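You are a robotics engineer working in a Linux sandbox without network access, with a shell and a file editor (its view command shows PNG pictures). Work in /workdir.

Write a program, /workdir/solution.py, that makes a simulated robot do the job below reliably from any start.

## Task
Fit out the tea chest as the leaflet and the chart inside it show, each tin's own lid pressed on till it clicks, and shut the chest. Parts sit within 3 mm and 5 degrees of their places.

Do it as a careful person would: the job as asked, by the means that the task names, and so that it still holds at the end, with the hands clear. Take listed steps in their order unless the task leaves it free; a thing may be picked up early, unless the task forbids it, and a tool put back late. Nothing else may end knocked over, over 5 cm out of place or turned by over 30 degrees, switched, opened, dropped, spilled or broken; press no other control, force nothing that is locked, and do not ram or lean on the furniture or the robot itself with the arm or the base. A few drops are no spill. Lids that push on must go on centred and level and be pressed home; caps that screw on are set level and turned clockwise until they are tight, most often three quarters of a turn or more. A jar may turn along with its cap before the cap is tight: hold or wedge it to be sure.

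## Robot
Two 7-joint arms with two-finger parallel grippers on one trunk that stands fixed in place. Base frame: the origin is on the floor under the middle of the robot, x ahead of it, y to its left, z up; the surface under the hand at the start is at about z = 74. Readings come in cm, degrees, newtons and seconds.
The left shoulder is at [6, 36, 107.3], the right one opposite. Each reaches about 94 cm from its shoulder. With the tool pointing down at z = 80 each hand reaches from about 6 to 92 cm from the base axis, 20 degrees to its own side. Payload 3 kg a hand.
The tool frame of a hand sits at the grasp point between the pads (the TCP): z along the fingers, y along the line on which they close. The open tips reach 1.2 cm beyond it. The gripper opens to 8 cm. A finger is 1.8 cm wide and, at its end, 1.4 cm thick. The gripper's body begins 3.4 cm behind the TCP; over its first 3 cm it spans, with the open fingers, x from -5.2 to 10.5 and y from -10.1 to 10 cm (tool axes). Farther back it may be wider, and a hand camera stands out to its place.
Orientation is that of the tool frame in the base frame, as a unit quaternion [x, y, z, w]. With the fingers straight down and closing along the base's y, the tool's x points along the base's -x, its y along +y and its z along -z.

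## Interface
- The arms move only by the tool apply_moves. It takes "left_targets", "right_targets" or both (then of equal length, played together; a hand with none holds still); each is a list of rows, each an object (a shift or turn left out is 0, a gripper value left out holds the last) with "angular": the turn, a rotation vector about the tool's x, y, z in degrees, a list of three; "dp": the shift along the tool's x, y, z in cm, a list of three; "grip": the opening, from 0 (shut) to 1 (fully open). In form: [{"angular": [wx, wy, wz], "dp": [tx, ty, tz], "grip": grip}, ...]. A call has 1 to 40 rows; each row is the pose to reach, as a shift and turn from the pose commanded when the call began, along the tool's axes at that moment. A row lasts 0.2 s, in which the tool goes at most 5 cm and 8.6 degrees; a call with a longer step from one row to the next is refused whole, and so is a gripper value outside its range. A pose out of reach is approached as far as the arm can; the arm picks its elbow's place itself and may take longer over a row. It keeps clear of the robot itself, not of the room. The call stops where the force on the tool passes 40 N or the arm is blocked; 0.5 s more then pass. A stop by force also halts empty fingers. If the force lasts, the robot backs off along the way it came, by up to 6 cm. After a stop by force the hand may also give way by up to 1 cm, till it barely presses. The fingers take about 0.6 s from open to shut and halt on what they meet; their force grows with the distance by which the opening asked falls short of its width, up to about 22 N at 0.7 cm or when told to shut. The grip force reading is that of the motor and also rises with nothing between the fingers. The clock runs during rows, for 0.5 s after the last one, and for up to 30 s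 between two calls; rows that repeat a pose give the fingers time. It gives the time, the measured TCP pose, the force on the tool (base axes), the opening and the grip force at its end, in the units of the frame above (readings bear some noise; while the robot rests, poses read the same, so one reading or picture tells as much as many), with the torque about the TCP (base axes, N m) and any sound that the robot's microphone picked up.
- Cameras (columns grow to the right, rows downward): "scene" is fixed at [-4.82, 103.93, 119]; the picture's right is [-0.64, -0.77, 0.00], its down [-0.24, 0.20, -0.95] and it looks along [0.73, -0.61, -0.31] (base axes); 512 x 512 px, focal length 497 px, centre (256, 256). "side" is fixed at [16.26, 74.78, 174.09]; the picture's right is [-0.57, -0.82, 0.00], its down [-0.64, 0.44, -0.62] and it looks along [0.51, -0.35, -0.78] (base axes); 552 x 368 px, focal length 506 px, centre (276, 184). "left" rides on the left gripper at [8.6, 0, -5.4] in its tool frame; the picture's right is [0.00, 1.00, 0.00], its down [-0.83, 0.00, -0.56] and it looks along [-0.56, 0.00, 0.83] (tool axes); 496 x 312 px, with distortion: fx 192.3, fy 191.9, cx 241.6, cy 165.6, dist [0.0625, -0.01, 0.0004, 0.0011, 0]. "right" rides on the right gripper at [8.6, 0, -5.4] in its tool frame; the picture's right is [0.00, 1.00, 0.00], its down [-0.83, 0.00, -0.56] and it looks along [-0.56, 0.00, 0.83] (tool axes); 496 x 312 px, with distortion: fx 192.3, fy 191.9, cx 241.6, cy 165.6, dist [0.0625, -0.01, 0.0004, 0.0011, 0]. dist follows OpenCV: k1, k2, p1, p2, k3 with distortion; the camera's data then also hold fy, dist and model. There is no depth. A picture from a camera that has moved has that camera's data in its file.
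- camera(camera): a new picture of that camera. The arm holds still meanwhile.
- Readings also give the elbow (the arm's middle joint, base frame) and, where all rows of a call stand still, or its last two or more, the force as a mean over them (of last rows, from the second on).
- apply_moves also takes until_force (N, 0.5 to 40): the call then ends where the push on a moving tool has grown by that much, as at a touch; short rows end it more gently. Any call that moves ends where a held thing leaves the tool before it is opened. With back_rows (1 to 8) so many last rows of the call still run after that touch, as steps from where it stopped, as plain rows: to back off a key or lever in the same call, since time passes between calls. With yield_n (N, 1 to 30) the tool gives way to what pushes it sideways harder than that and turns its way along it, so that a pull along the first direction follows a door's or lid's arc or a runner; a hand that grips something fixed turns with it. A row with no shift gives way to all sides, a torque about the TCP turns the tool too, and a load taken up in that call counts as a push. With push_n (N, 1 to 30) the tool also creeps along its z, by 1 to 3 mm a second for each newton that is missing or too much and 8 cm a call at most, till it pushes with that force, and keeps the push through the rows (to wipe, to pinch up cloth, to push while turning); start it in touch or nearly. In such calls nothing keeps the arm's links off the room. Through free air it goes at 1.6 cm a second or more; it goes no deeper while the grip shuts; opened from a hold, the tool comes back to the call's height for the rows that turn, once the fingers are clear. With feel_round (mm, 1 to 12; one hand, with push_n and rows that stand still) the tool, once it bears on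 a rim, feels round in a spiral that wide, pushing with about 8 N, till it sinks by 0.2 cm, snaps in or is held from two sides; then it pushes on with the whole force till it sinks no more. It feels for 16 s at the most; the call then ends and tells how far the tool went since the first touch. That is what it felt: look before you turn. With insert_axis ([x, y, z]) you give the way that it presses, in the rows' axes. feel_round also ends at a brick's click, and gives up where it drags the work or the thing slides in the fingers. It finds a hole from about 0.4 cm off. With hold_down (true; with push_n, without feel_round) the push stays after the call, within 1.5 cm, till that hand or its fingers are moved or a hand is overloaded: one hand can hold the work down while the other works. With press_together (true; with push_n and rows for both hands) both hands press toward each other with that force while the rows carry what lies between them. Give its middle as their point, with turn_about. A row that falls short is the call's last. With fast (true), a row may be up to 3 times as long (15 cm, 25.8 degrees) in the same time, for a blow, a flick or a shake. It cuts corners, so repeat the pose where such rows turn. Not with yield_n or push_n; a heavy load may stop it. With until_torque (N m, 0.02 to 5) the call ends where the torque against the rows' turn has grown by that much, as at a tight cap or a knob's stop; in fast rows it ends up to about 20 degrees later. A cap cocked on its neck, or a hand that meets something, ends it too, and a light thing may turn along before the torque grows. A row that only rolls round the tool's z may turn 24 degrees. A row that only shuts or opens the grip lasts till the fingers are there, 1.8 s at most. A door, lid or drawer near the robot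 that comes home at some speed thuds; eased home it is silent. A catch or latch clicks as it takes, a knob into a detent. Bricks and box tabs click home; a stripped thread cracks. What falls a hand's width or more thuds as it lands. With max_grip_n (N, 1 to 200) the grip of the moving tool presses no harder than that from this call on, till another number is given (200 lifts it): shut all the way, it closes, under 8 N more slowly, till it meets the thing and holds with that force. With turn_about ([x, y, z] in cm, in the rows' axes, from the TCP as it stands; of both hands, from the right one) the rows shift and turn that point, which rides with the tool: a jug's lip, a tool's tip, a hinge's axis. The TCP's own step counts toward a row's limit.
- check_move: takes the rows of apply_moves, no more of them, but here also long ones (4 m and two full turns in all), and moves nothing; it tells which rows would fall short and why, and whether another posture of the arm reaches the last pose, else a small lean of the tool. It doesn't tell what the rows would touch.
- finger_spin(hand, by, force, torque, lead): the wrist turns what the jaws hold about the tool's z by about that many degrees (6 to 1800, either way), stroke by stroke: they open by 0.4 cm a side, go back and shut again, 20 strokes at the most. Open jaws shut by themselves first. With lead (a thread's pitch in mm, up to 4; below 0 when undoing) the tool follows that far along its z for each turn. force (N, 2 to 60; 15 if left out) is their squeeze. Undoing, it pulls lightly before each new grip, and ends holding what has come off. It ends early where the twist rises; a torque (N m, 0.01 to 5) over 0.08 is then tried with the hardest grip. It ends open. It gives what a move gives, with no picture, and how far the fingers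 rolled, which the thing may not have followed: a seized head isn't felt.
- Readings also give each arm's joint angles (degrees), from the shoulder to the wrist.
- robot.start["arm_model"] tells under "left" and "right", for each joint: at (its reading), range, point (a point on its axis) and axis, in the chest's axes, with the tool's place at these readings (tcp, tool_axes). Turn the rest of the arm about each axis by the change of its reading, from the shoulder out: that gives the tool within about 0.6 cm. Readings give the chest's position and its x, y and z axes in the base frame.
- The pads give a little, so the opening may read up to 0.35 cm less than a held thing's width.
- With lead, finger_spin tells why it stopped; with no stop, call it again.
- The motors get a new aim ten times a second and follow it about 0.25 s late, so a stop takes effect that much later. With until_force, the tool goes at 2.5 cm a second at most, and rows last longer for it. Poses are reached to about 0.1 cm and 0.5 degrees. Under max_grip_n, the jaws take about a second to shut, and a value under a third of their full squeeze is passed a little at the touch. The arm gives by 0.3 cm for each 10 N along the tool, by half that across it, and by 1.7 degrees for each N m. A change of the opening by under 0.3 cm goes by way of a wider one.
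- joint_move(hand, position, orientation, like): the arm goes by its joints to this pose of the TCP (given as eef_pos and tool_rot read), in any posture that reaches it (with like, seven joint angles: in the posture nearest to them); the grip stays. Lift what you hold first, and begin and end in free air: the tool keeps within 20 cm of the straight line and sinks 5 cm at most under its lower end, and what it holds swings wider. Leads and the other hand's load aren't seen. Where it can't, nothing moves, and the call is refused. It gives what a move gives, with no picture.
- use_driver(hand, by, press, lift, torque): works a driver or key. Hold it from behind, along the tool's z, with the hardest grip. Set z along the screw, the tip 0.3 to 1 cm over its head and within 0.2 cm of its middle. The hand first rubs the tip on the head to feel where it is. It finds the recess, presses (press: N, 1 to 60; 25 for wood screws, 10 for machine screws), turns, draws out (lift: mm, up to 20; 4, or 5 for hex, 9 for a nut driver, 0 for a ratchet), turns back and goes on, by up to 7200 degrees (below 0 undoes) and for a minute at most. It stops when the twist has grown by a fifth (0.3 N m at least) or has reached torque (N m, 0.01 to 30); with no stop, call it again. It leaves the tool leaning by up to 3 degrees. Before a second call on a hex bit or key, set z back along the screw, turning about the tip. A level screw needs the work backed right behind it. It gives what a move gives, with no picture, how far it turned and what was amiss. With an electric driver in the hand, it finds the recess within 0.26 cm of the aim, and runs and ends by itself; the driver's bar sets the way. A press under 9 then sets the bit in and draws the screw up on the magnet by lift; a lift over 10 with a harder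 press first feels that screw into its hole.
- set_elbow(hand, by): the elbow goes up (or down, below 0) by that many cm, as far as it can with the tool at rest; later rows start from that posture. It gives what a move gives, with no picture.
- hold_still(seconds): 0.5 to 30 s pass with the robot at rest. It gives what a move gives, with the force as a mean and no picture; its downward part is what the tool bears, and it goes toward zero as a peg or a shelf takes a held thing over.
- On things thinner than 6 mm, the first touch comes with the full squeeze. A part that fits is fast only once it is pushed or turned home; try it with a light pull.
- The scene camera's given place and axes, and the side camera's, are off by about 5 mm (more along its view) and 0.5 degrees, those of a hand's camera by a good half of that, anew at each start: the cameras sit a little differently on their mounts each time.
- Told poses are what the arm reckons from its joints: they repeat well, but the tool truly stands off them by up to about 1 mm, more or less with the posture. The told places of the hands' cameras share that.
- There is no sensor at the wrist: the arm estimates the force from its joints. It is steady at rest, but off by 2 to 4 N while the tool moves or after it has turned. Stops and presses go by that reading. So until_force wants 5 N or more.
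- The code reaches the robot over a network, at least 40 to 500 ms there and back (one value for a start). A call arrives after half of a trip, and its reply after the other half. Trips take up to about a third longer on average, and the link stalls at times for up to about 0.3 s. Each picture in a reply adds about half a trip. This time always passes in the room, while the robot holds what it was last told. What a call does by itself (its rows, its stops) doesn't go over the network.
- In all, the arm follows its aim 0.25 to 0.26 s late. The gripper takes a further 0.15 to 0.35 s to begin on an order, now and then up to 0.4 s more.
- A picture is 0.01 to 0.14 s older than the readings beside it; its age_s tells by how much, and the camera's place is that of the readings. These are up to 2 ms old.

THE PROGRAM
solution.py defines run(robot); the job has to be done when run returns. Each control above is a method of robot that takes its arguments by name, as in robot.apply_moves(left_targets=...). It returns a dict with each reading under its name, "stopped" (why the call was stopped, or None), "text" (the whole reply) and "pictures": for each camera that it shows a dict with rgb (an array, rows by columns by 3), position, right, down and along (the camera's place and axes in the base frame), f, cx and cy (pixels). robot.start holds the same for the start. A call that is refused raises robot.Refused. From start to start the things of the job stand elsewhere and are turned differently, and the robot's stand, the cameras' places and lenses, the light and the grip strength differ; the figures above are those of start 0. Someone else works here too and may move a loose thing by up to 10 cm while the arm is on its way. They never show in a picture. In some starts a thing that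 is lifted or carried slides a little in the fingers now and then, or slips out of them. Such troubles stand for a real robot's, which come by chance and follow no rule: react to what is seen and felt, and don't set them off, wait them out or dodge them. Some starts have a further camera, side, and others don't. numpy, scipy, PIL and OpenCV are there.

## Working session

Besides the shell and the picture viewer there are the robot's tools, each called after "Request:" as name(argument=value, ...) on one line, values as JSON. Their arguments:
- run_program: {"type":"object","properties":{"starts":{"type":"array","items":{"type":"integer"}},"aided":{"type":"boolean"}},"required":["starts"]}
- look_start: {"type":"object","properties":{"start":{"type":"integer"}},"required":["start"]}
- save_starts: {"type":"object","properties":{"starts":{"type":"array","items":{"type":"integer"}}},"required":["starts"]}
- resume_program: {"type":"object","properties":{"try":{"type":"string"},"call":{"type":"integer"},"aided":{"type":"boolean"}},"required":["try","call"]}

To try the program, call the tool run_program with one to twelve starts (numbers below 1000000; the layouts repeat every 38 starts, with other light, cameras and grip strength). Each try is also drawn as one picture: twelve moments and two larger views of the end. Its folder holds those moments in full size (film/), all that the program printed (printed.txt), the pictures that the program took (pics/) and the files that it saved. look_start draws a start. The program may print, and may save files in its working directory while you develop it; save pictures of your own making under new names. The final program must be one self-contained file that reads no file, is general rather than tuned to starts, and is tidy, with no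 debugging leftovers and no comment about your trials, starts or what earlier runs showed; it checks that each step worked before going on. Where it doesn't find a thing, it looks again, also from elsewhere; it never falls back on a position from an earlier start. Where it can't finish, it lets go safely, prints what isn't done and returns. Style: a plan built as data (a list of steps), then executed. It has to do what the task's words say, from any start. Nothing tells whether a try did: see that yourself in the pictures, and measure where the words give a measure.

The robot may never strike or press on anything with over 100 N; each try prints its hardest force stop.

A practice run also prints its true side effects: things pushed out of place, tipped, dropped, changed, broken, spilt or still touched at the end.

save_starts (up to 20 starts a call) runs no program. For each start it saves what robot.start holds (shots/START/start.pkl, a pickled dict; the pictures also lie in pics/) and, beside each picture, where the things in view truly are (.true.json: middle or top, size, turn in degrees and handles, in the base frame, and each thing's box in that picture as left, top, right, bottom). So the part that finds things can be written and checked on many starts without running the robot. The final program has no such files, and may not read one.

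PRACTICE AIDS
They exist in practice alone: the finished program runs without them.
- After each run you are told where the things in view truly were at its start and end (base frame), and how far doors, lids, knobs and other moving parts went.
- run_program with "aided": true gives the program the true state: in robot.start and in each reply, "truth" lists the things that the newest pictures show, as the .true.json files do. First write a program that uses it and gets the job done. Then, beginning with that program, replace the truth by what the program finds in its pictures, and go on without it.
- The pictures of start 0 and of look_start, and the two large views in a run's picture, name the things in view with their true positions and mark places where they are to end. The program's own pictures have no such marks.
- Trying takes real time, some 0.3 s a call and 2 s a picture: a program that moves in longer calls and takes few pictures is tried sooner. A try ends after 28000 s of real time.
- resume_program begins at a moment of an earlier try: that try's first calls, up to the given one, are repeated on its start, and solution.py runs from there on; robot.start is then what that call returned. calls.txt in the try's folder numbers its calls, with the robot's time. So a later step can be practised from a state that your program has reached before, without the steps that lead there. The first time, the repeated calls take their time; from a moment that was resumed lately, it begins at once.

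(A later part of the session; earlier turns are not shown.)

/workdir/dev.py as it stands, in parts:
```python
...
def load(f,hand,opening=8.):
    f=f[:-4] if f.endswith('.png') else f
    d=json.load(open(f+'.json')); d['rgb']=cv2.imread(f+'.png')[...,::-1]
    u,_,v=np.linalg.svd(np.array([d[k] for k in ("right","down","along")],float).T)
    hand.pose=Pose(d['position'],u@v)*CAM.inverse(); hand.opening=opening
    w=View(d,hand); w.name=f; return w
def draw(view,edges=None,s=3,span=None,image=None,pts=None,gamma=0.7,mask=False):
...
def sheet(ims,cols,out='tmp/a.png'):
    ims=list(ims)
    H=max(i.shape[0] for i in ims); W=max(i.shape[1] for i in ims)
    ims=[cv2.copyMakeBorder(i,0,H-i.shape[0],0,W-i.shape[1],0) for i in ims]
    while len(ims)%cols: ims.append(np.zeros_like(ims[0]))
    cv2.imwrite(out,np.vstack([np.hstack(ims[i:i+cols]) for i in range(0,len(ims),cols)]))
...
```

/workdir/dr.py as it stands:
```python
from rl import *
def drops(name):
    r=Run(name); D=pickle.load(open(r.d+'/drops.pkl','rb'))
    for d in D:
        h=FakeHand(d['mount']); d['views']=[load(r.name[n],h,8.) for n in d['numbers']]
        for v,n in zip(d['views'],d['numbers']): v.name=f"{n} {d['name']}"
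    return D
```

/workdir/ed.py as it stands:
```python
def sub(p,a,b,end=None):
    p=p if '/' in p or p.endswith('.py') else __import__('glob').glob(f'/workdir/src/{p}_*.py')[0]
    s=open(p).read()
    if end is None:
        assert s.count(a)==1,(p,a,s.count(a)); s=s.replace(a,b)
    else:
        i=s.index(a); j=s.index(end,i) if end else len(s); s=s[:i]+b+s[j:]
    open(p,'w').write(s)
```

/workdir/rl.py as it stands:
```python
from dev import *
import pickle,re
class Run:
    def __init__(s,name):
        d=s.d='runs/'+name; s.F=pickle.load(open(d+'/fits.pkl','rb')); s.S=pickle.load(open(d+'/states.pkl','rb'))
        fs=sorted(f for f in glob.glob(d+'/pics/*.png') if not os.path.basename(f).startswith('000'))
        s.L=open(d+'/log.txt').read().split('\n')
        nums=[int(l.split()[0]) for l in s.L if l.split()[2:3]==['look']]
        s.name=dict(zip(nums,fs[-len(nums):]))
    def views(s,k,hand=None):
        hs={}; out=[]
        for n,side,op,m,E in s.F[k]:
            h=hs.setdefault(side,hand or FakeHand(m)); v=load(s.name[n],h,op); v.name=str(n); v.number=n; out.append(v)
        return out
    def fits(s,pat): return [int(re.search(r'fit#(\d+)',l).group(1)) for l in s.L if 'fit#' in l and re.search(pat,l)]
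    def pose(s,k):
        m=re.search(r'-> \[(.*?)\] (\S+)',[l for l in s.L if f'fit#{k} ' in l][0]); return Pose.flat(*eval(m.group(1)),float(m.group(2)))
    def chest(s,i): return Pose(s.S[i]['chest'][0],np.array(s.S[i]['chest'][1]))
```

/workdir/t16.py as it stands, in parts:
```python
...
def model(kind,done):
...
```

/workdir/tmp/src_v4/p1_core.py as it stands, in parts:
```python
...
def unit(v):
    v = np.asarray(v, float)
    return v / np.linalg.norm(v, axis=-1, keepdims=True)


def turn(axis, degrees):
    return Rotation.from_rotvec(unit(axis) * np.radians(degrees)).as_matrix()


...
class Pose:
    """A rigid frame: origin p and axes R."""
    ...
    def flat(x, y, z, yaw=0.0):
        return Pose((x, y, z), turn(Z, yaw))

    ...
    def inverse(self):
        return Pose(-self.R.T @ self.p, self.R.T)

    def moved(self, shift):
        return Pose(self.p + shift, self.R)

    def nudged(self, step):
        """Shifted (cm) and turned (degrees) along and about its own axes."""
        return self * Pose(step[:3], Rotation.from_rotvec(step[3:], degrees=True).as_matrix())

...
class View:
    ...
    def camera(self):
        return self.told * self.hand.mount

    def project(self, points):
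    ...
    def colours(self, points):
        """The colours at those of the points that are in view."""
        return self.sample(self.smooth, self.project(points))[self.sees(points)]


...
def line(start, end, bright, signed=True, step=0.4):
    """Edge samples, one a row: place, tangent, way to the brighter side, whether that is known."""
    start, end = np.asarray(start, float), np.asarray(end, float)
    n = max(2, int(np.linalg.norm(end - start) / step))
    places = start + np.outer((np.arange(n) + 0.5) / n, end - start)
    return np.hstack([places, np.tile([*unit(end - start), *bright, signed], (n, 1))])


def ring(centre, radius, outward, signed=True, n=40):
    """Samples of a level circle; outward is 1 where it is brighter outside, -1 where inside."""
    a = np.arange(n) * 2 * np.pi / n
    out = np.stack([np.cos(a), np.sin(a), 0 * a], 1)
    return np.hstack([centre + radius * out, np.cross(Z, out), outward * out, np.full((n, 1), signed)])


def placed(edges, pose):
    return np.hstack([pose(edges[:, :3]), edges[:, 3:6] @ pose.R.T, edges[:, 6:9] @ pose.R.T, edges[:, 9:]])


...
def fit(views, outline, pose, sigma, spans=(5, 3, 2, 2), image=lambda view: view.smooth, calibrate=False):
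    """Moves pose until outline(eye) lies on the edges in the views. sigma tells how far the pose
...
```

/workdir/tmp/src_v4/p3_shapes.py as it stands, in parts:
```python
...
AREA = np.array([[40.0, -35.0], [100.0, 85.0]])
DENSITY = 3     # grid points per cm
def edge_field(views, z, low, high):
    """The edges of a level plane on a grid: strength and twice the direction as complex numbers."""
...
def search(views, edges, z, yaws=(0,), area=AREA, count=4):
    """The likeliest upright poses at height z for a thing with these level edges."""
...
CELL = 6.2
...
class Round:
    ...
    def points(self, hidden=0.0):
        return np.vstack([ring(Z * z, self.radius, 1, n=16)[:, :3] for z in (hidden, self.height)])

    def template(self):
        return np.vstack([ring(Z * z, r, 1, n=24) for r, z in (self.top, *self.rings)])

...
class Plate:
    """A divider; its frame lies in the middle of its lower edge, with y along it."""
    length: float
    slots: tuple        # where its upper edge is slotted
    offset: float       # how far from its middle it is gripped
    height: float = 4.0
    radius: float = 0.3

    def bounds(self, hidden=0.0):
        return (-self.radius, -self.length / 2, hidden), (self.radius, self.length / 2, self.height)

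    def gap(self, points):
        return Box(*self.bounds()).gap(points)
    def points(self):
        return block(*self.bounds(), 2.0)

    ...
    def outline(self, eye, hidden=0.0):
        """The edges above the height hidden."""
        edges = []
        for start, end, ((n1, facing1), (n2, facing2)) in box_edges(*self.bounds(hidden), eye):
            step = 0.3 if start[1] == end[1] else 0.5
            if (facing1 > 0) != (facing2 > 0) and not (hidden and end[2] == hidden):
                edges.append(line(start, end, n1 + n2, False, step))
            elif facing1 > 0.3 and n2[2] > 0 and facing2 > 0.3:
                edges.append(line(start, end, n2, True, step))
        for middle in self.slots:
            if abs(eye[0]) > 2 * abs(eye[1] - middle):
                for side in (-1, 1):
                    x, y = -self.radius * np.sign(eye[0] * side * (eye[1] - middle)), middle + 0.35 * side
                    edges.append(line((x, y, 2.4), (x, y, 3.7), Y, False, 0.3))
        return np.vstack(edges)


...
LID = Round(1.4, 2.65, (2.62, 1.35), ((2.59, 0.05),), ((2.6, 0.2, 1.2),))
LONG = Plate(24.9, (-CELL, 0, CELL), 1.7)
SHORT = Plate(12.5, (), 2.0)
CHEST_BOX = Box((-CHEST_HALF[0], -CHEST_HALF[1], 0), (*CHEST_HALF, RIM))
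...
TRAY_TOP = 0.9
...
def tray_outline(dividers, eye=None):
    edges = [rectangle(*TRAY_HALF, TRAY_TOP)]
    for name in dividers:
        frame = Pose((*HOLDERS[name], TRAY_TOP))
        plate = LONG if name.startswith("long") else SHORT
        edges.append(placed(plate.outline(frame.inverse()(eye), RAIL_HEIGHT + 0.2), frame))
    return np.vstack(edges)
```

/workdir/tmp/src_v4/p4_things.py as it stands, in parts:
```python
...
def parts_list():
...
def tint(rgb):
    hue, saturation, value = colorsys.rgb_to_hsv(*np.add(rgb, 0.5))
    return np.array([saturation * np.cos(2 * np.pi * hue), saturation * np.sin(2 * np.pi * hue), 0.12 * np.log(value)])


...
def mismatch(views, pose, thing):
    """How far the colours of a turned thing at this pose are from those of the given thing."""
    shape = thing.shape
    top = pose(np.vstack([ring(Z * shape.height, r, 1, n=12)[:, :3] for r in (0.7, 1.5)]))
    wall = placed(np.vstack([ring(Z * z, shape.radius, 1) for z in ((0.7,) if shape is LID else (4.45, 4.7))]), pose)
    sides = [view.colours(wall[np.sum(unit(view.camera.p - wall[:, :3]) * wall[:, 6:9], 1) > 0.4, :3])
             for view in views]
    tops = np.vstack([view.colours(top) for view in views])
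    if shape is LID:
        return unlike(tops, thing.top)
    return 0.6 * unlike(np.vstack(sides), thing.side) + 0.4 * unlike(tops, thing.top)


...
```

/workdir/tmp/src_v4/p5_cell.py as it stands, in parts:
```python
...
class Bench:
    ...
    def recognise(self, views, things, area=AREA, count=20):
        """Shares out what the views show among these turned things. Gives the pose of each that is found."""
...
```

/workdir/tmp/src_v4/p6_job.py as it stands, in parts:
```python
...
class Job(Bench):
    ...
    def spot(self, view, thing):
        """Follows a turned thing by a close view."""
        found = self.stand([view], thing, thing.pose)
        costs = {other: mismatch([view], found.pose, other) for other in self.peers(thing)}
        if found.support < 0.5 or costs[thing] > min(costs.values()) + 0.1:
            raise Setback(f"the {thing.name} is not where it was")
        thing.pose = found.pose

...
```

View /workdir/tmp/a.png

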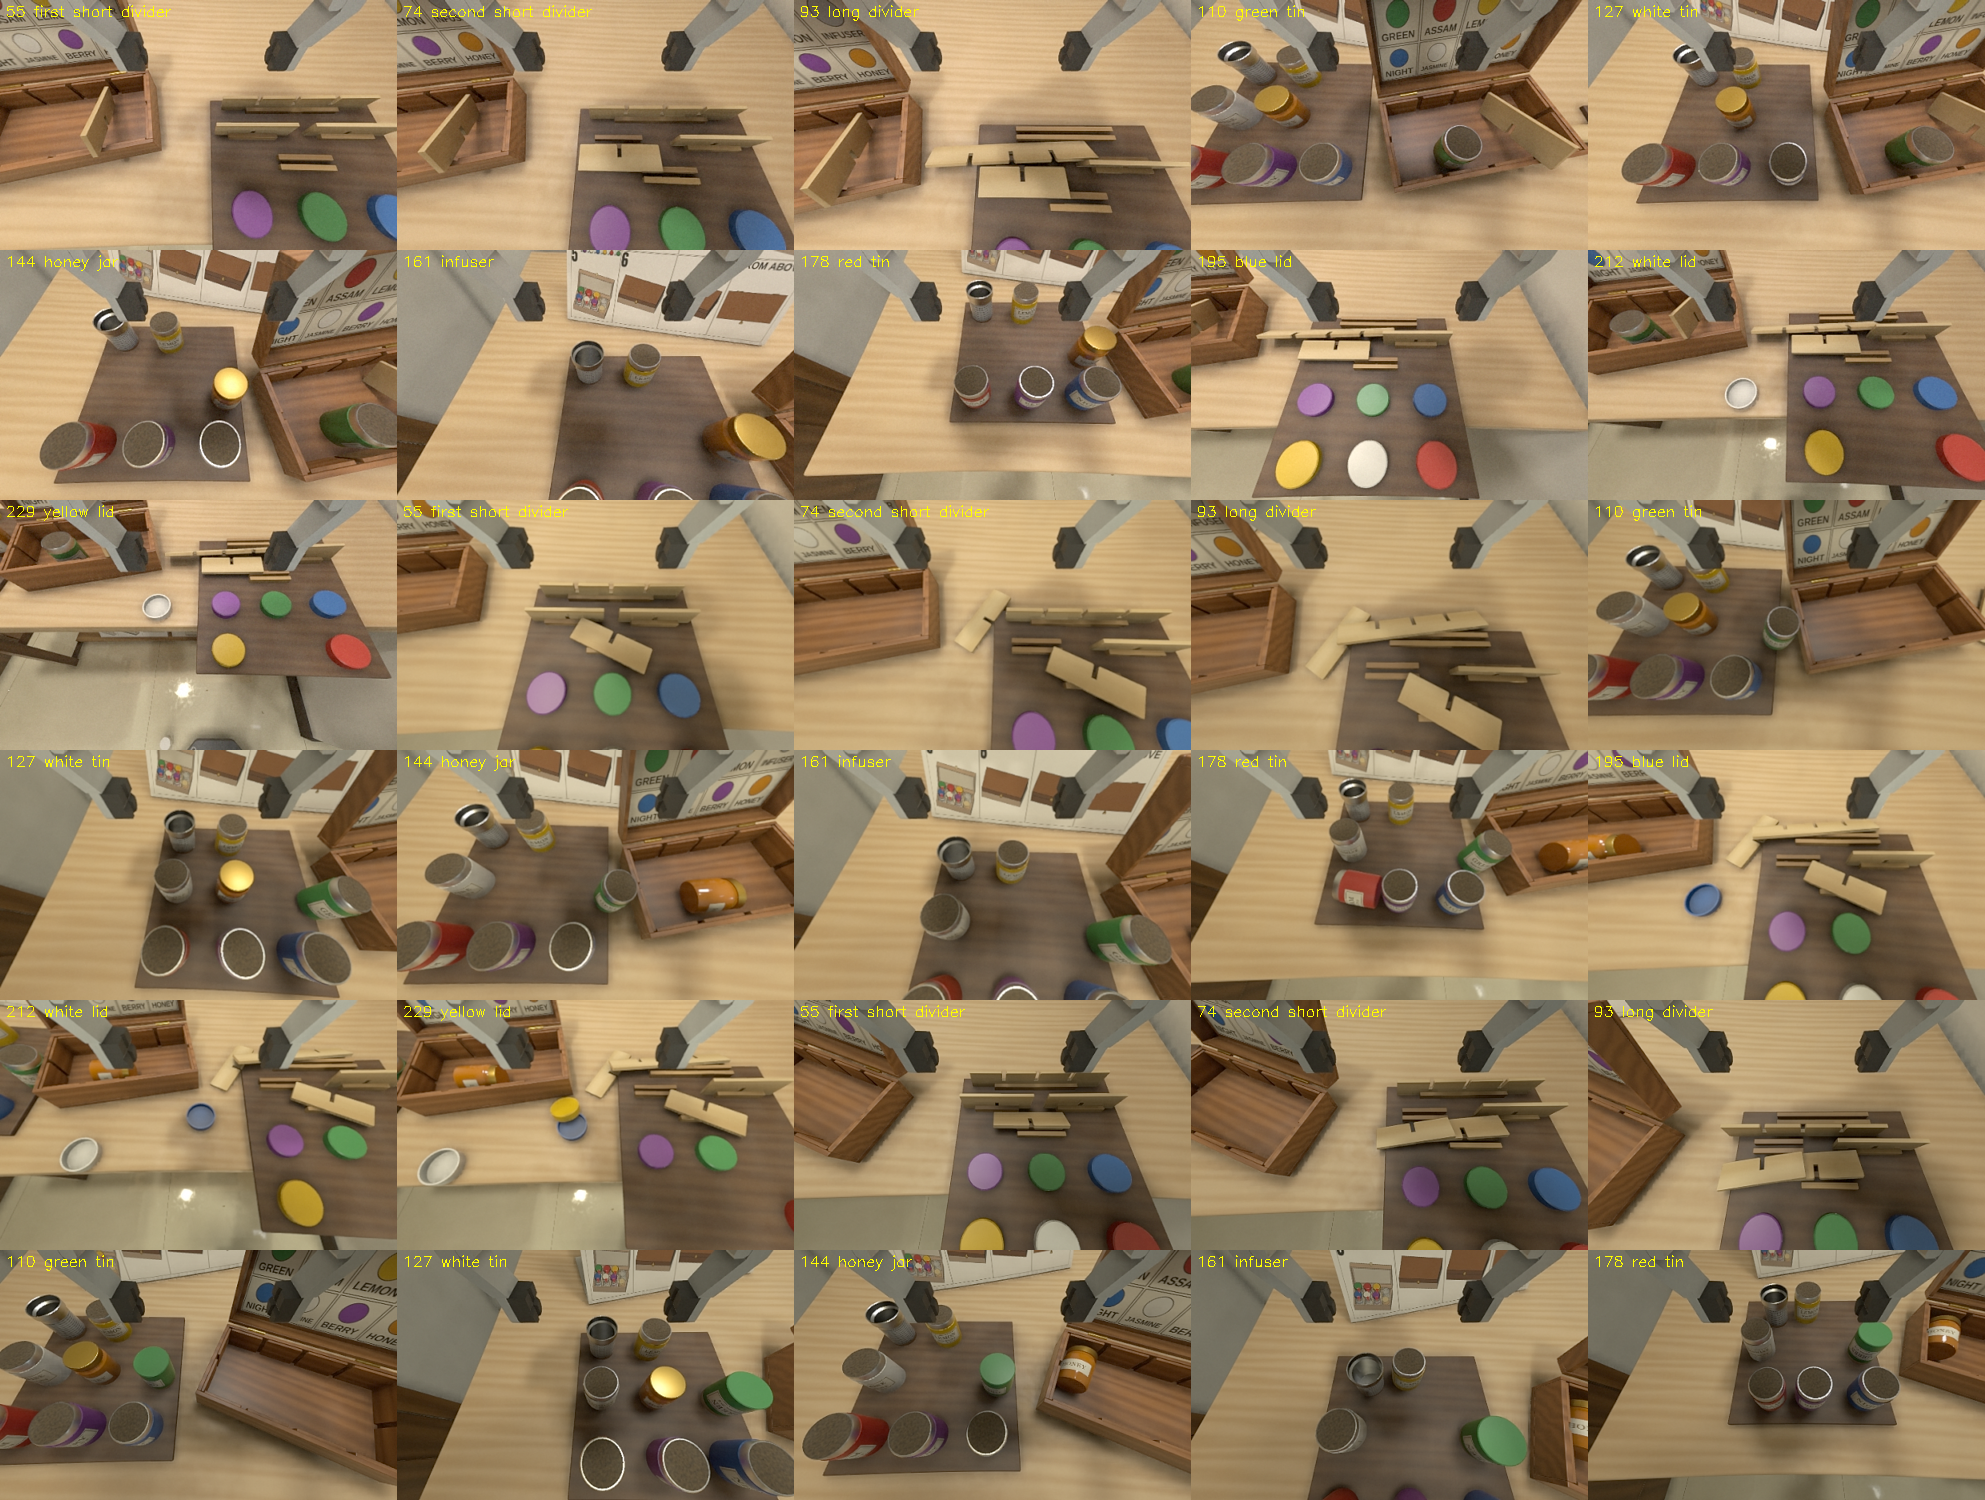

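```bash
cd /workdir && cat >> dr.py <<'E'
TN={'green tin':'green tea tin','white tin':'white tea tin','red tin':'red tea tin','honey jar':'small honey jar','infuser':'tea infuser','blue lid':'blue tin lid','white lid':'white tin lid','yellow lid':'yellow tin lid','long divider':'long divider'}
def truth(d):
    n=TN.get(d['name'],'short divider'); c=[t for t in d['truth'] if t['name']==n]
    return c
def crop(v,p,s=4,w=45,edges=None):
    im=draw(v,edges,s,1.5 if edges is not None else None); q=(np.array([495,311])-v.project(np.array(p,float)))*s
    im=cv2.getRectSubPix(im,(2*w*s,2*w*s),tuple(map(float,q))); cv2.putText(im,v.name,(3,12),0,0.45,(0,255,255),1); return im
E
python - <<'E'
from dr import *
ims=[]
for s in (6,9,13):
    for i,d in enumerate(drops(f'025_start{s}')):
        print(s,i,d['name'],[(t['centre'],t['yaw'],t['tilt']) for t in truth(d)])
        if (s,d['name']) in ((6,'white lid'),(9,'blue lid'),(9,'yellow lid'),(13,'green tin'),(9,'red tin')) and truth(d):
            ims+=[crop(v,truth(d)[0]['centre'],3,45) for v in d['views']]
sheet(ims,8)
E
```

```text
6 0 first short divider [([68.5, -1.0, 76.9], -90.0, 0), ([68.5, -16.0, 76.9], -90.0, 0), ([69.6, 22.6, 79.4], 17.0, 26)]
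6 1 second short divider [([65.9, -0.9, 76.4], -90.0, 90), ([68.5, -16.0, 76.9], -90.0, 0), ([69.6, 22.6, 79.4], 17.0, 26)]
6 2 long divider [([70.0, 0.7, 76.3], -88.0, 54)]
6 3 green tin [([66.4, 31.3, 78.1], -64.0, 0)]
6 4 white tin [([21.5, 23.7, 3.1], -101.0, 180)]
6 5 honey jar [([71.1, 47.7, 78.1], -85.0, 0)]
6 6 infuser [([82.1, 66.7, 78.2], 180.0, 0)]
6 7 red tin [([64.1, 66.9, 78.0], -90.0, 0)]
6 8 blue lid []
6 9 white lid []
6 10 yellow lid [([48.2, 0.9, 75.6], -180.0, 0)]
9 0 first short divider [([69.1, -0.2, 76.9], -91.0, 0), ([68.8, -15.2, 76.9], -91.0, 0), ([64.2, -7.4, 76.4], -116.0, 90)]
9 1 second short divider [([74.4, 8.5, 75.0], -34.0, 96), ([68.8, -15.2, 76.9], -91.0, 0), ([64.2, -7.4, 76.4], -116.0, 90)]
9 2 long divider [([76.3, -4.0, 76.1], -82.0, 112)]
9 3 green tin [([70.6, 45.7, 77.9], -103.0, 14)]
9 4 white tin [([73.1, 68.1, 78.0], -92.0, 0)]
9 5 honey jar [([70.4, 31.4, 77.4], 5.0, 90)]
9 6 infuser [([82.1, 67.7, 78.2], 178.0, 0)]
9 7 red tin [([64.7, 65.8, 77.4], 168.0, 90)]
9 8 blue lid []
9 9 white lid []
9 10 yellow lid [([65.3, 16.8, 75.5], -159.0, 20)]
13 0 first short divider [([67.9, -4.0, 76.9], -90.0, 0), ([67.9, -19.0, 76.9], -90.0, 0), ([64.6, -9.7, 76.1], -90.0, 119)]
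13 1 second short divider [([64.1, -1.8, 76.2], -83.0, 74), ([67.9, -19.0, 76.9], -90.0, 0), ([64.8, -9.7, 76.5], -88.0, 106)]
13 2 long divider [([70.2, -7.9, 76.9], -90.0, 0)]
13 3 green tin [([72.1, 48.2, 78.0], 55.0, 180)]
13 4 white tin [([73.0, 66.7, 78.0], -90.0, 0)]
13 5 honey jar [([73.7, 35.5, 77.4], -120.0, 90)]
13 6 infuser [([80.6, 64.1, 78.2], 179.0, 0)]
13 7 red tin [([64.0, 64.4, 78.0], -91.0, 0)]
```

View /workdir/tmp/a.png

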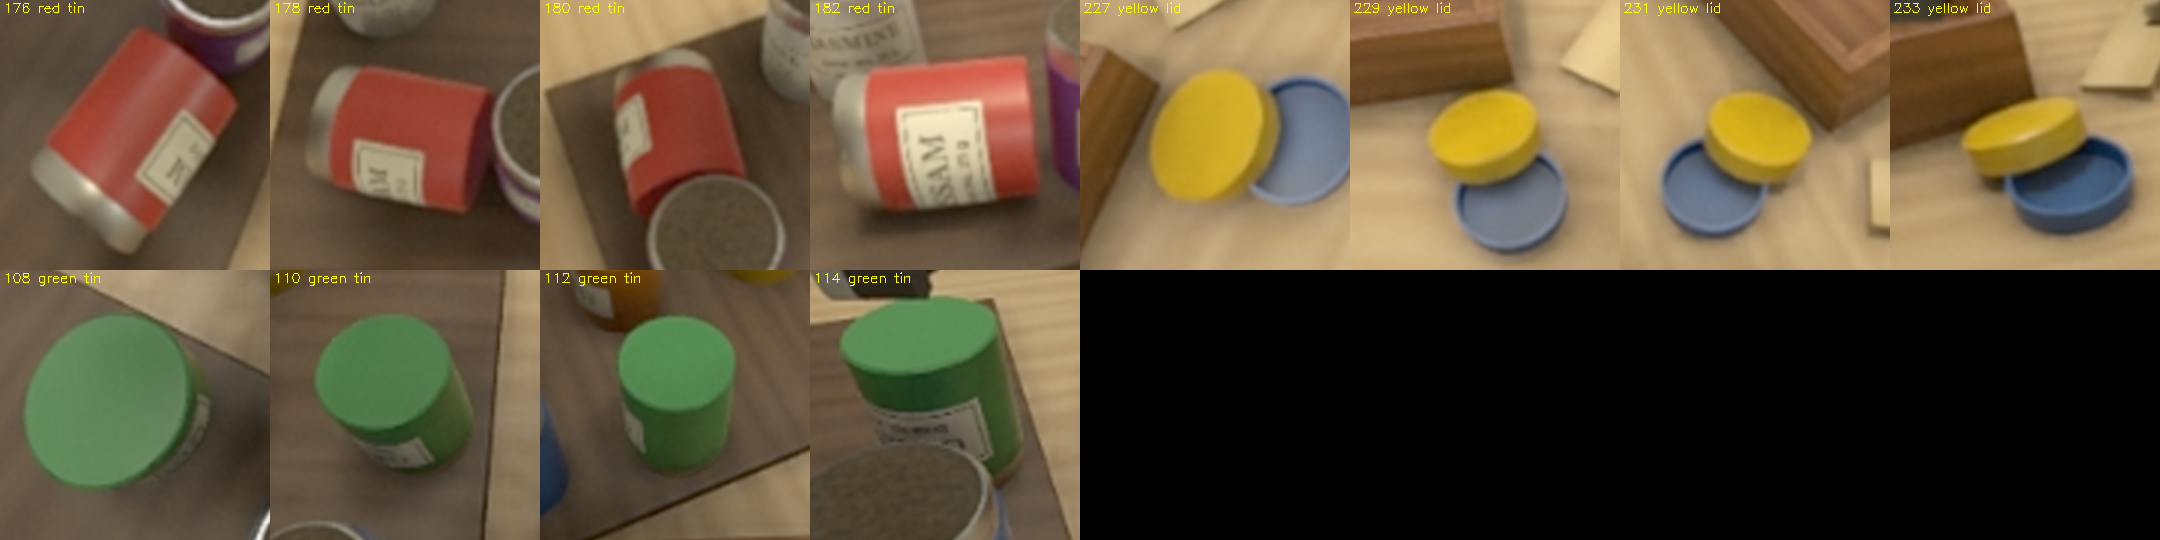

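```bash
cd /workdir && nproc && python - <<'E'
from ed import sub
sub('p3','def search(views, edges, z, yaws=(0,), area=AREA, count=4):','''def search(views, outline, stances, area=AREA, count=4, apart=3, layer=0.01):
    """The likeliest poses in the area for a thing in one of the stances, which are poses over the origin.
    Its outline is taken as seen from above, and compared with the views in layers so thick."""
    shapes = [placed(outline(stance.inverse()(Z * 200)), stance) for stance in stances]
    shapes = [edges[np.abs(edges[:, 5]) < 0.5] for edges in shapes]
    pad = int(max(np.abs(edges[:, :2]).max() for edges in shapes)) + 1
    field = functools.cache(lambda level: edge_field(views, level * layer, area[0] - pad, area[1] + pad))
    rows, columns = np.round((area[1] - area[0]) * DENSITY).astype(int)
    best, chosen = np.full((rows, columns), -1, np.float32), np.zeros((rows, columns), int)
    for k, edges in enumerate(shapes):
        cells = np.round(np.c_[(edges[:, :2] + pad) * DENSITY, edges[:, 2] / layer]).astype(int).tolist()
        ways = (-(edges[:, 3] - 1j * edges[:, 4]) ** 2 / len(edges)).tolist()
        score = sum(field(level)[i:i + rows, j:j + columns] * way for (i, j, level), way in zip(cells, ways)).real
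        chosen[score > best] = k
        best = np.maximum(best, score)
    peaks = np.argwhere(best == cv2.dilate(best, np.ones((apart * DENSITY,) * 2, np.uint8)))
    peaks = sorted(peaks, key=lambda ij: -best[tuple(ij)])[:count]
    return [stances[chosen[tuple(ij)]].moved((*(area[0] + ij / DENSITY), 0)) for ij in peaks]


def upright(z, yaws=(0,)):
    return [Pose.flat(0, 0, z, yaw) for yaw in yaws]


''',end='# ---------------------------------------------------- the things and')
sub('p3','    return total / weight','    return (total / weight).astype(np.complex64)')
sub('p1','import copy\n','import copy\nimport functools\n')
sub('p5','search(views, template, self.table, np.arange(-90, 90, 3))','search(views, lambda eye: template, upright(self.table, range(-90, 90, 3)))')
sub('p5','search(views, model.template(), self.table + TRAY_TOP, area=area, count=count)','search(views, lambda eye: model.template(), upright(self.table + TRAY_TOP), count=20)')
sub('p5','def recognise(self, views, things, area=AREA, count=20):','def recognise(self, views, things):')
sub('p5','search(views, tray_outline(()), self.table, np.arange(-45, 45, 3), area)','search(views, lambda eye: tray_outline(()), upright(self.table, range(-45, 45, 3)), area)')
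sub('p3','''        edges, reach = [ring(Z * self.top[1], self.top[0], 1, False)], np.hypot(*eye[:2])
        for r, z in self.rings:
            samples = ring(Z * z, r, 1, False)
            edges.append(samples[samples[:, 6:8] @ eye[:2] > r + 0.15 * reach])
''','''        edges, reach = [], np.hypot(*eye[:2])
        for r, z in (self.top, *self.rings):
            samples = ring(Z * z, r, 1, False)
            in_full = eye[2] > z if z == self.top[1] else eye[2] < 0 and z < 0.3
            edges.append(samples[in_full | (samples[:, 6:8] @ eye[:2] > r + 0.15 * reach)])
        if self.hollow and eye[2] < 0:
            r, depth = self.hollow
            floor = ring(Z * depth, r, 1, False)
            edges += [ring(Z * 0.02, r, 1, False), floor[floor[:, 6:8] @ eye[:2] < -0.4 * reach]]
''')
sub('p3','''    walls: tuple        # radius, lower and upper end of its straight parts
''','''    walls: tuple        # radius, lower and upper end of its straight parts
    hollow: tuple = ()  # radius and depth of the hollow underneath
''')
sub('p3','((2.6, 0.2, 1.2),))','((2.6, 0.2, 1.2),), (2.35, 1.2))')
E
cat > hunt.py <<'E'
from dr import *
import time
BIRCH=(185,155,100)
def middle(shape): return Pose(Z*shape.height/2)
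def stances(shape,table):
    if isinstance(shape,Plate):
        turns=[turn(Z,yaw)@turn(X,pitch)@turn(Y,roll) for yaw in np.arange(0,180,90/shape.length) for pitch in (-150/shape.length,0,150/shape.length) for roll in (-60,-30,0,30,60,90)]
    else:
        turns=[np.eye(3)]+[turn(Z,yaw)@turn(Y,tilt) for yaw in range(0,180,15) for tilt in (-60,-30,30,60,90)]
    out=[]
    for R in turns:
        depth=-((shape.points()-middle(shape).p)@R[2]).min()
        out+=[Pose(Z*(table+z),R) for z in np.arange(depth,max(depth+2,8.5),1.0)]
    return out
def skin(views,pose,thing):
    shape=thing.shape; eyes=[pose.inverse()(v.camera.p) for v in views]
    if isinstance(shape,Plate):
        pts=np.array([(0,y,z) for y in np.arange(1.2-shape.length/2,shape.length/2-1,1.0) for z in (0.7,2,3.3)])
        c=np.vstack([v.colours(pose(pts+X*0.3*np.sign(e[0]))) for v,e in zip(views,eyes) if abs(unit(e)[0])>0.15] or [np.zeros((0,3))])
        if len(c)<4: return 0.3,c
        return np.mean([min(np.linalg.norm(tint(k)-tint(BIRCH)),0.3) for k in c]),c
    return mismatch(views,pose,thing),None
def hunt(views,thing,spot,table,known=(),verbose=False):
    shape=thing.shape; back=middle(shape).inverse()
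    def outline(eye): return placed(shape.outline(eye+middle(shape).p),back)
    t=time.process_time()
    G=search(views,lambda e:outline(e)[::2],stances(shape,table),spot[:2]+np.array([[-16],[16]]),count=20,apart=1,layer=0.5)
    t1=time.process_time()
    sig=(0.7,0.7,0.7,10,10,10 if isinstance(shape,Plate) else 0)
    flip=Pose(R=turn(Y,180))
    F=[fit(views,outline,g*f,sig,(7,5,3,2)) for g in G for f in (Pose(),flip)]
    R=[(f.support,f.count,skin(views,f.pose*back,thing)[0],f.pose) for f in F]
    return R,t1-t,time.process_time()-t1
if __name__=='__main__':
    from multiprocessing import Pool
    def one(a):
        s,i=a; d=drops(f'025_start{s}')[i]; th=parts_list()[d['name']]
        R,t1,t2=hunt(d['views'],th,d['spot'],d['state']['chest'][0][2])
        R.sort(key=lambda r:-(r[0]-r[2]))
        out=f"{s} {i} {d['name']} t{t1:.0f}+{t2:.0f} true {[(t['centre'],t['tilt']) for t in truth(d)]}"
        shown=[]
        for r in R:
            if all(np.linalg.norm(r[3].p-q.p)>0.3 or abs(r[3].tilt-q.tilt)>10 for q in shown) and len(shown)<4:
                shown.append(r[3]); out+=f"\n      s{r[0]:.2f} n{r[1]} c{r[2]:.2f} {r[3].p.round(1)} tilt {r[3].tilt:.0f}"
        return out
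    cases=eval(sys.argv[1])
    with Pool(os.cpu_count()) as p:
        for o in p.map(one,cases,1): print(o)
E
OMP_NUM_THREADS=1 python hunt.py "[(s,i) for s in (6,9,13) for i in range(3)]"
```

```text
2
6 0 first short divider t4+2 true [([68.5, -1.0, 76.9], 0), ([68.5, -16.0, 76.9], 0), ([69.6, 22.6, 79.4], 26)]
      s0.78 n277 c0.11 [68.5 -0.9 77. ] tilt 3
      s0.75 n233 c0.11 [68.5 -0.9 77. ] tilt 177
      s0.67 n182 c0.17 [70.4 -2.3 80.3] tilt 132
      s0.67 n199 c0.18 [71.  -1.2 78.7] tilt 85
6 1 second short divider t4+2 true [([65.9, -0.9, 76.4], 90), ([68.5, -16.0, 76.9], 0), ([69.6, 22.6, 79.4], 26)]
      s0.94 n296 c0.06 [65.8 -0.9 76.4] tilt 90
      s0.59 n191 c0.10 [65.8 -4.1 76.8] tilt 110
      s0.58 n185 c0.09 [65.8 -4.1 76.8] tilt 71
      s0.56 n172 c0.16 [71.3 -5.1 78.1] tilt 75
6 2 long divider t10+3 true [([70.0, 0.7, 76.3], 54)]
      s0.58 n306 c0.08 [70.1 -3.2 76.3] tilt 126
      s0.55 n296 c0.07 [69.8 -0.9 76.1] tilt 116
      s0.56 n273 c0.10 [70.  -7.2 76. ] tilt 114
      s0.55 n271 c0.11 [69.8 -6.  77.2] tilt 118
9 0 first short divider t4+2 true [([69.1, -0.2, 76.9], 0), ([68.8, -15.2, 76.9], 0), ([64.2, -7.4, 76.4], 90)]
      s0.97 n308 c0.09 [64.3 -7.4 76.4] tilt 90
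      s0.80 n269 c0.17 [ 69.  -15.3  76.9] tilt 0
      s0.72 n304 c0.12 [69.  -0.2 76.9] tilt 5
      s0.77 n225 c0.17 [ 69.  -15.3  76.9] tilt 179
9 1 second short divider t3+2 true [([74.4, 8.5, 75.0], 96), ([68.8, -15.2, 76.9], 0), ([64.2, -7.4, 76.4], 90)]
      s0.88 n283 c0.03 [74.6  8.6 75.1] tilt 107
      s0.88 n221 c0.11 [64.3 -7.5 76.4] tilt 90
      s0.72 n284 c0.03 [74.6  8.6 75.1] tilt 73
      s0.68 n240 c0.11 [74.2 -1.6 77. ] tilt 3
9 2 long divider t9+3 true [([76.3, -4.0, 76.1], 112)]
      s0.60 n334 c0.08 [76.6 -3.9 75.2] tilt 114
      s0.52 n287 c0.08 [76.5 -4.7 76.2] tilt 117
      s0.51 n280 c0.07 [76.1 -1.8 76.2] tilt 117
      s0.47 n331 c0.08 [76.6 -3.9 75.3] tilt 66
13 0 first short divider t3+2 true [([67.9, -4.0, 76.9], 0), ([67.9, -19.0, 76.9], 0), ([64.6, -9.7, 76.1], 119)]
      s0.92 n294 c0.13 [64.8 -9.7 76.2] tilt 118
      s0.85 n355 c0.20 [67.9 -4.  76.9] tilt 5
      s0.74 n294 c0.13 [64.8 -9.7 76.2] tilt 62
      s0.78 n248 c0.19 [67.8 -4.  77. ] tilt 174
13 1 second short divider t3+2 true [([64.1, -1.8, 76.2], 74), ([67.9, -19.0, 76.9], 0), ([64.8, -9.7, 76.5], 106)]
      s0.79 n254 c0.06 [64.3 -1.9 76.6] tilt 115
      s0.61 n258 c0.06 [64.3 -1.9 76.6] tilt 65
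      s0.54 n164 c0.11 [64.9 -8.5 75.7] tilt 126
      s0.55 n155 c0.12 [ 65.1 -10.6  75.6] tilt 122
13 2 long divider t10+3 true [([70.2, -7.9, 76.9], 0)]
      s0.79 n499 c0.22 [70.4 -7.9 76.9] tilt 1
      s0.74 n410 c0.22 [70.5 -7.9 76.4] tilt 180
      s0.65 n383 c0.15 [73.  -9.  74.4] tilt 124
      s0.65 n357 c0.16 [ 73.  -12.8  74.4] tilt 123
```

```bash
cd /workdir && python - <<'E'
from ed import sub
sub('p3','''    slots: tuple        # where its upper edge is slotted
''','''    slots: tuple        # y and z of the middles of its slots
''')
sub('p3','''        for middle in self.slots:
            if abs(eye[0]) > 2 * abs(eye[1] - middle):
                for side in (-1, 1):
                    x, y = -self.radius * np.sign(eye[0] * side * (eye[1] - middle)), middle + 0.35 * side
                    edges.append(line((x, y, 2.4), (x, y, 3.7), Y, False, 0.3))
''','''        for middle, z in self.slots:
            if z > hidden and abs(eye[0]) > 2 * abs(eye[1] - middle):
                for side in (-1, 1):
                    x, y = -self.radius * np.sign(eye[0] * side * (eye[1] - middle)), middle + 0.35 * side
                    edges.append(line((x, y, z - 0.65), (x, y, z + 0.65), Y, False, 0.3))
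''')
sub('p3','(-CELL, 0, CELL), 1.7)','((-CELL, 3.05), (0, 3.05), (CELL, 3.05)), 1.7)')
sub('p3','Plate(12.5, (), 2.0)','Plate(12.5, ((0, 0.95),), 2.0)')
sub('hunt.py','def hunt(','''def hunt(views,thing,spot,table,known=(),verbose=False):
    shape=thing.shape; back=middle(shape).inverse()
    def outline(eye): return placed(shape.outline(eye+middle(shape).p),back)*np.r_[np.ones(9),0]
    t=time.process_time()
    G=search(views,lambda e:outline(e)[::2],stances(shape,table),spot[:2]+np.array([[-16],[16]]),count=20,apart=1,layer=0.5)
    t1=time.process_time()
    sig=(0.7,0.7,0.7,10,10,10 if isinstance(shape,Plate) else 0)
    flip=Pose(R=turn(Y,180))
    def tried(g):
        f=fit(views,outline,g,sig,(7,5,3,2)); c=skin(views,f.pose*back,thing)[0]
        taken=any(np.linalg.norm(f.pose.p-k)<1.5 for k in known)
        return f.count/(f.count/max(f.support,1e-3)+30)-c-taken,f.count,c,f.pose
    R=[tried(g*f) for g in G for f in (Pose(),flip)]
    steps=[np.eye(6)[k]*v for k,vs in ((1,(-4,-1.5,1.5,4)),(0,(-1,1)),(2,(-1,1)),(3,(-15,15)),(4,(-25,25,180))) for v in vs]
    for _ in range(3):
        b=max(R,key=lambda r:r[0]); R+=[tried(b[3].nudged(s)) for s in steps]
        if max(r[0] for r in R)<b[0]+0.02: break
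    return R,t1-t,time.process_time()-t1
if __name__=='__main__':
    from multiprocessing import Pool
    def one(a):
        s,i=a; d=drops(f'025_start{s}')[i]; th=parts_list()[d['name']]
        known=[Pose(p[0],np.array(p[1]))(Z*parts_list()[k].shape.height/2) for k,(p,f) in d['state']['things'].items() if p is not None]
        if i==1: known+=[np.array(truth(drops(f'025_start{s}')[0])[-1]['centre'])]
        R,t1,t2=hunt(d['views'],th,d['spot'],d['state']['chest'][0][2],known)
        R.sort(key=lambda r:-r[0])
        out=f"{s} {i} {d['name']} t{t1:.0f}+{t2:.0f} true {[(t['centre'],t['tilt']) for t in truth(d) if t['tilt'] or len(truth(d))<2]}"
        shown=[]
        for r in R:
            if all(np.linalg.norm(r[3].p-q.p)>0.3 or abs(r[3].tilt-q.tilt)>10 for q in shown) and len(shown)<2:
                shown.append(r[3]); out+=f"\\n      s{r[0]:.2f} n{r[1]} c{r[2]:.2f} {r[3].p.round(1)} tilt {r[3].tilt:.0f}"
        P=R[0][3]*middle(th.shape).inverse(); v=d['views'][1]
        return out,crop(v,R[0][3].p,2,80,placed(th.shape.outline(P.inverse()(v.camera.p)),P)*np.r_[np.ones(9),0])
    cases=eval(sys.argv[1])
    with Pool(os.cpu_count()) as p:
        O=p.map(one,cases,1)
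    for o,_ in O: print(o)
    sheet([o[1] for o in O],6)
''',end='')
sub('p4','''    tops = np.vstack([view.colours(top) for view in views])
''','''    tops = np.vstack([view.colours(top if pose.inverse()(view.camera.p)[2] > shape.height + 2 else top[:0]) for view in views])
''')
E
OMP_NUM_THREADS=1 python hunt.py "[(s,i) for s in (6,9,13) for i in range(11) if (s,i) not in ((13,8),(13,9),(13,10),(6,4),(6,8),(6,0))]"
```

```text
6 1 second short divider t4+3 true [([65.9, -0.9, 76.4], 90), ([69.6, 22.6, 79.4], 26)]
      s0.79 n338 c0.06 [65.9 -0.9 76.4] tilt 90
      s0.53 n237 c0.06 [65.9  0.5 76.4] tilt 90
6 2 long divider t10+5 true [([70.0, 0.7, 76.3], 54)]
      s0.55 n489 c0.07 [69.8  0.7 76.1] tilt 62
      s0.50 n454 c0.07 [69.7  2.1 76.1] tilt 63
6 3 green tin t0+3 true [([66.4, 31.3, 78.1], 0)]
      s0.54 n257 c0.18 [66.4 31.3 78. ] tilt 1
      s0.32 n174 c0.17 [66.4 31.3 78.5] tilt 1
6 5 honey jar t0+3 true [([71.1, 47.7, 78.1], 0)]
      s0.63 n276 c0.07 [71.2 47.6 78. ] tilt 0
      s0.36 n179 c0.09 [71.1 47.7 79. ] tilt 2
6 6 infuser t0+3 true [([82.1, 66.7, 78.2], 0)]
      s0.79 n292 c0.02 [82.1 66.7 78.2] tilt 1
      s0.56 n210 c0.02 [82.1 66.7 77.2] tilt 4
6 7 red tin t0+4 true [([64.1, 66.9, 78.0], 0)]
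      s0.66 n292 c0.05 [64.1 67.  78. ] tilt 1
      s0.48 n201 c0.05 [64.8 67.  78.2] tilt 11
6 9 white lid t0+4 true []
      s0.66 n188 c0.03 [56.8 13.9 75. ] tilt 3
      s0.63 n181 c0.04 [56.7 13.9 74.3] tilt 6
6 10 yellow lid t0+3 true [([48.2, 0.9, 75.6], 0)]
      s0.77 n216 c0.03 [48.2  1.  75.5] tilt 0
      s0.46 n137 c0.03 [48.2  1.  76. ] tilt 17
9 0 first short divider t4+3 true [([64.2, -7.4, 76.4], 90)]
      s0.79 n355 c0.09 [64.3 -7.4 76.4] tilt 91
      s0.45 n217 c0.09 [65.  -6.  76.4] tilt 91
9 1 second short divider t4+3 true [([74.4, 8.5, 75.0], 96), ([64.2, -7.4, 76.4], 90)]
      s0.77 n300 c0.03 [74.6  8.6 75.1] tilt 107
      s0.60 n288 c0.03 [74.6  8.6 75.1] tilt 73
9 2 long divider t10+6 true [([76.3, -4.0, 76.1], 112)]
      s0.60 n394 c0.09 [76.4 -4.  76.3] tilt 122
      s0.49 n334 c0.08 [76.6 -3.9 75.2] tilt 114
9 3 green tin t0+3 true [([70.6, 45.7, 77.9], 14)]
      s-0.14 n188 c0.60 [78.8 40.  76.8] tilt 54
      s-0.15 n187 c0.59 [78.4 40.  77.4] tilt 54
9 4 white tin t0+3 true [([73.1, 68.1, 78.0], 0)]
      s0.61 n304 c0.11 [73.2 68.1 78.1] tilt 1
      s0.36 n179 c0.11 [73.7 68.2 78.3] tilt 9
9 5 honey jar t0+3 true [([70.4, 31.4, 77.4], 90)]
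      s0.21 n149 c0.17 [79.9 40.1 77.3] tilt 57
      s0.21 n124 c0.18 [80.7 35.  77.9] tilt 119
9 6 infuser t0+3 true [([82.1, 67.7, 78.2], 0)]
      s0.71 n272 c0.06 [82.2 67.7 78.2] tilt 1
      s0.47 n186 c0.06 [82.2 67.7 77.2] tilt 1
9 7 red tin t0+3 true [([64.7, 65.8, 77.4], 90)]
      s0.49 n249 c0.15 [64.7 65.7 77.5] tilt 89
      s0.40 n308 c0.37 [73.2 68.1 78. ] tilt 0
9 8 blue lid t0+2 true []
      s0.68 n199 c0.11 [62.4 15.4 74.6] tilt 2
      s0.49 n151 c0.11 [62.5 15.5 74.2] tilt 15
9 9 white lid t0+3 true []
      s0.37 n334 c0.30 [62.4 15.4 74.8] tilt 177
      s0.32 n232 c0.52 [62.4 15.4 74.6] tilt 3
9 10 yellow lid t0+3 true [([65.3, 16.8, 75.5], 20)]
      s0.72 n241 c0.14 [65.4 16.7 75.5] tilt 19
      s0.57 n192 c0.12 [65.3 16.7 74.9] tilt 1
13 0 first short divider t4+3 true [([64.6, -9.7, 76.1], 119)]
      s0.71 n308 c0.13 [64.8 -9.7 76.2] tilt 118
      s0.67 n352 c0.13 [64.7 -9.7 76.2] tilt 62
13 1 second short divider t4+3 true [([64.1, -1.8, 76.2], 74), ([64.8, -9.7, 76.5], 106)]
      s0.63 n258 c0.06 [64.3 -1.9 76.6] tilt 115
      s0.54 n270 c0.07 [64.3 -1.7 76.7] tilt 65
13 2 long divider t10+4 true [([70.2, -7.9, 76.9], 0)]
      s0.53 n500 c0.22 [70.4 -7.9 76.9] tilt 1
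      s0.50 n373 c0.13 [70.4 -7.9 77.1] tilt 24
13 3 green tin t0+3 true [([72.1, 48.2, 78.0], 180)]
      s0.29 n253 c0.32 [72.2 48.2 78.1] tilt 179
      s0.13 n197 c0.35 [72.4 48.  78.3] tilt 176
13 4 white tin t0+3 true [([73.0, 66.7, 78.0], 0)]
      s0.60 n303 c0.13 [73.  66.8 78. ] tilt 2
      s0.57 n287 c0.12 [73.1 66.8 78.3] tilt 1
13 5 honey jar t0+4 true [([73.7, 35.5, 77.4], 90)]
      s0.50 n247 c0.14 [73.7 35.6 77.4] tilt 89
      s0.36 n209 c0.19 [74.7 35.  77.4] tilt 93
13 6 infuser t0+3 true [([80.6, 64.1, 78.2], 0)]
      s0.62 n247 c0.08 [80.7 64.2 78.2] tilt 1
      s0.49 n195 c0.07 [80.7 64.2 77.3] tilt 1
13 7 red tin t0+3 true [([64.0, 64.4, 78.0], 0)]
      s0.56 n281 c0.12 [64.  64.5 78.2] tilt 1
      s0.44 n231 c0.12 [64.  64.5 78.8] tilt 2
```

```bash
cd /workdir && cat reach.py | head -60; python - <<'E'
import pickle,glob,numpy as np
s=pickle.load(open(sorted(glob.glob('shots/*/start.pkl'))[0],'rb'))
for side in ('left',):
    m=s['arm_model'][side]
    print(m if not isinstance(m,dict) else {k:v for k,v in m.items() if k!='joints'})
    for j in m.get('joints',[]): print(j)
E
grep -rh -A3 "check_move" runs/*/calls.txt | head -5; grep -rn "check_move" *.py tmp/*.py | head -5
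```

```text
import pickle, json, glob, numpy as np
S={'left':np.array([6,36,107.3]),'right':np.array([6,-36,107.3])}
def wd(h,p,z):
    r=p-20.7*z-S[h]; a=r@z; return np.hypot(a,np.sqrt(r@r-a*a)-8.8)
def things(s):
    return json.load(open(f'shots/{s}/pics/000_scene.true.json'))['things']
def need(h,t,off,phi,lim=71.2,zg=78.2):
    a=np.radians(t['yaw']); u=np.array([np.cos(a),np.sin(a),0]); 
    if u[1]<0: u=-u
    n=np.array([u[1],-u[0],0]); sg=1 if h=='right' else -1
    for psi in range(0,45):
        ps,ph=np.radians(psi),np.radians(phi)
        d=-np.array([0,0,1.])*np.cos(ps)+n*np.sin(ps)
        p=np.array(t['centre'][:2]+[74.9+0.5])-sg*u*off-d*(zg-75.4)
        z=d*np.cos(ph)+sg*u*np.sin(ph)
        if wd(h,p,z)<lim: return psi
    return 99
if __name__=='__main__':
  for s in range(38):
    T=things(s); D=[t for t in T if 'divider' in t['name']]
    print(s,D[0]['yaw'],'long R',[need('right',D[0],o,p) for o,p in ((10.5,0),(10.5,15),(10.5,30),(7,15),(3,15))],
      '| farL L',[need('left',D[1],o,p) for o,p in ((2,0),(2,15),(2,25),(4.5,25))],'R',[need('right',D[1],o,p) for o,p in ((4.5,15),(4.5,30))],
      '| farR R',[need('right',D[2],o,p) for o,p in ((2,0),(2,15),(4.5,15))],'| front L',[need('left',D[3],o,p) for o,p in ((2,0),(2,10),(2,20),(4,10))])
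{'at': [-56.06, -23.06, -5.12, 140.07, -2.26, 63.02, -59.75], 'range': [[-164.0, 164.0], [-99.0, 99.0], [-164.0, 164.0], [6.0, 174.0], [-164.0, 164.0], [-33.0, 179.0], [-209.0, 119.0]], 'point': [[6.0, 36.0, 0.0], [6.0, 36.0, 0.0], [-0.91, 25.73, 29.07], [2.7, 32.41, 32.29], [21.53, 65.35, 22.16], [21.53, 65.35, 22.16], [25.96, 72.94, 11.45]], 'axis': [[0.0, 0.0, -1.0], [-0.8296, 0.5583, 0.0], [0.2187, 0.325, -0.9201], [-0.8722, 0.488, -0.035], [-0.4486, -0.7692, 0.4551], [-0.8638, 0.5039, 0.0002], [0.0009, 0.0013, 1.0]], 'slides': [False, False, False, False, False, False, False], 'tcp': [25.95, 72.93, 1.45], 'tool_axes': [[-1.0, 0.0001, 0.0009], [0.0001, 1.0, -0.0013], [-0.0009, -0.0013, -1.0]]}
```

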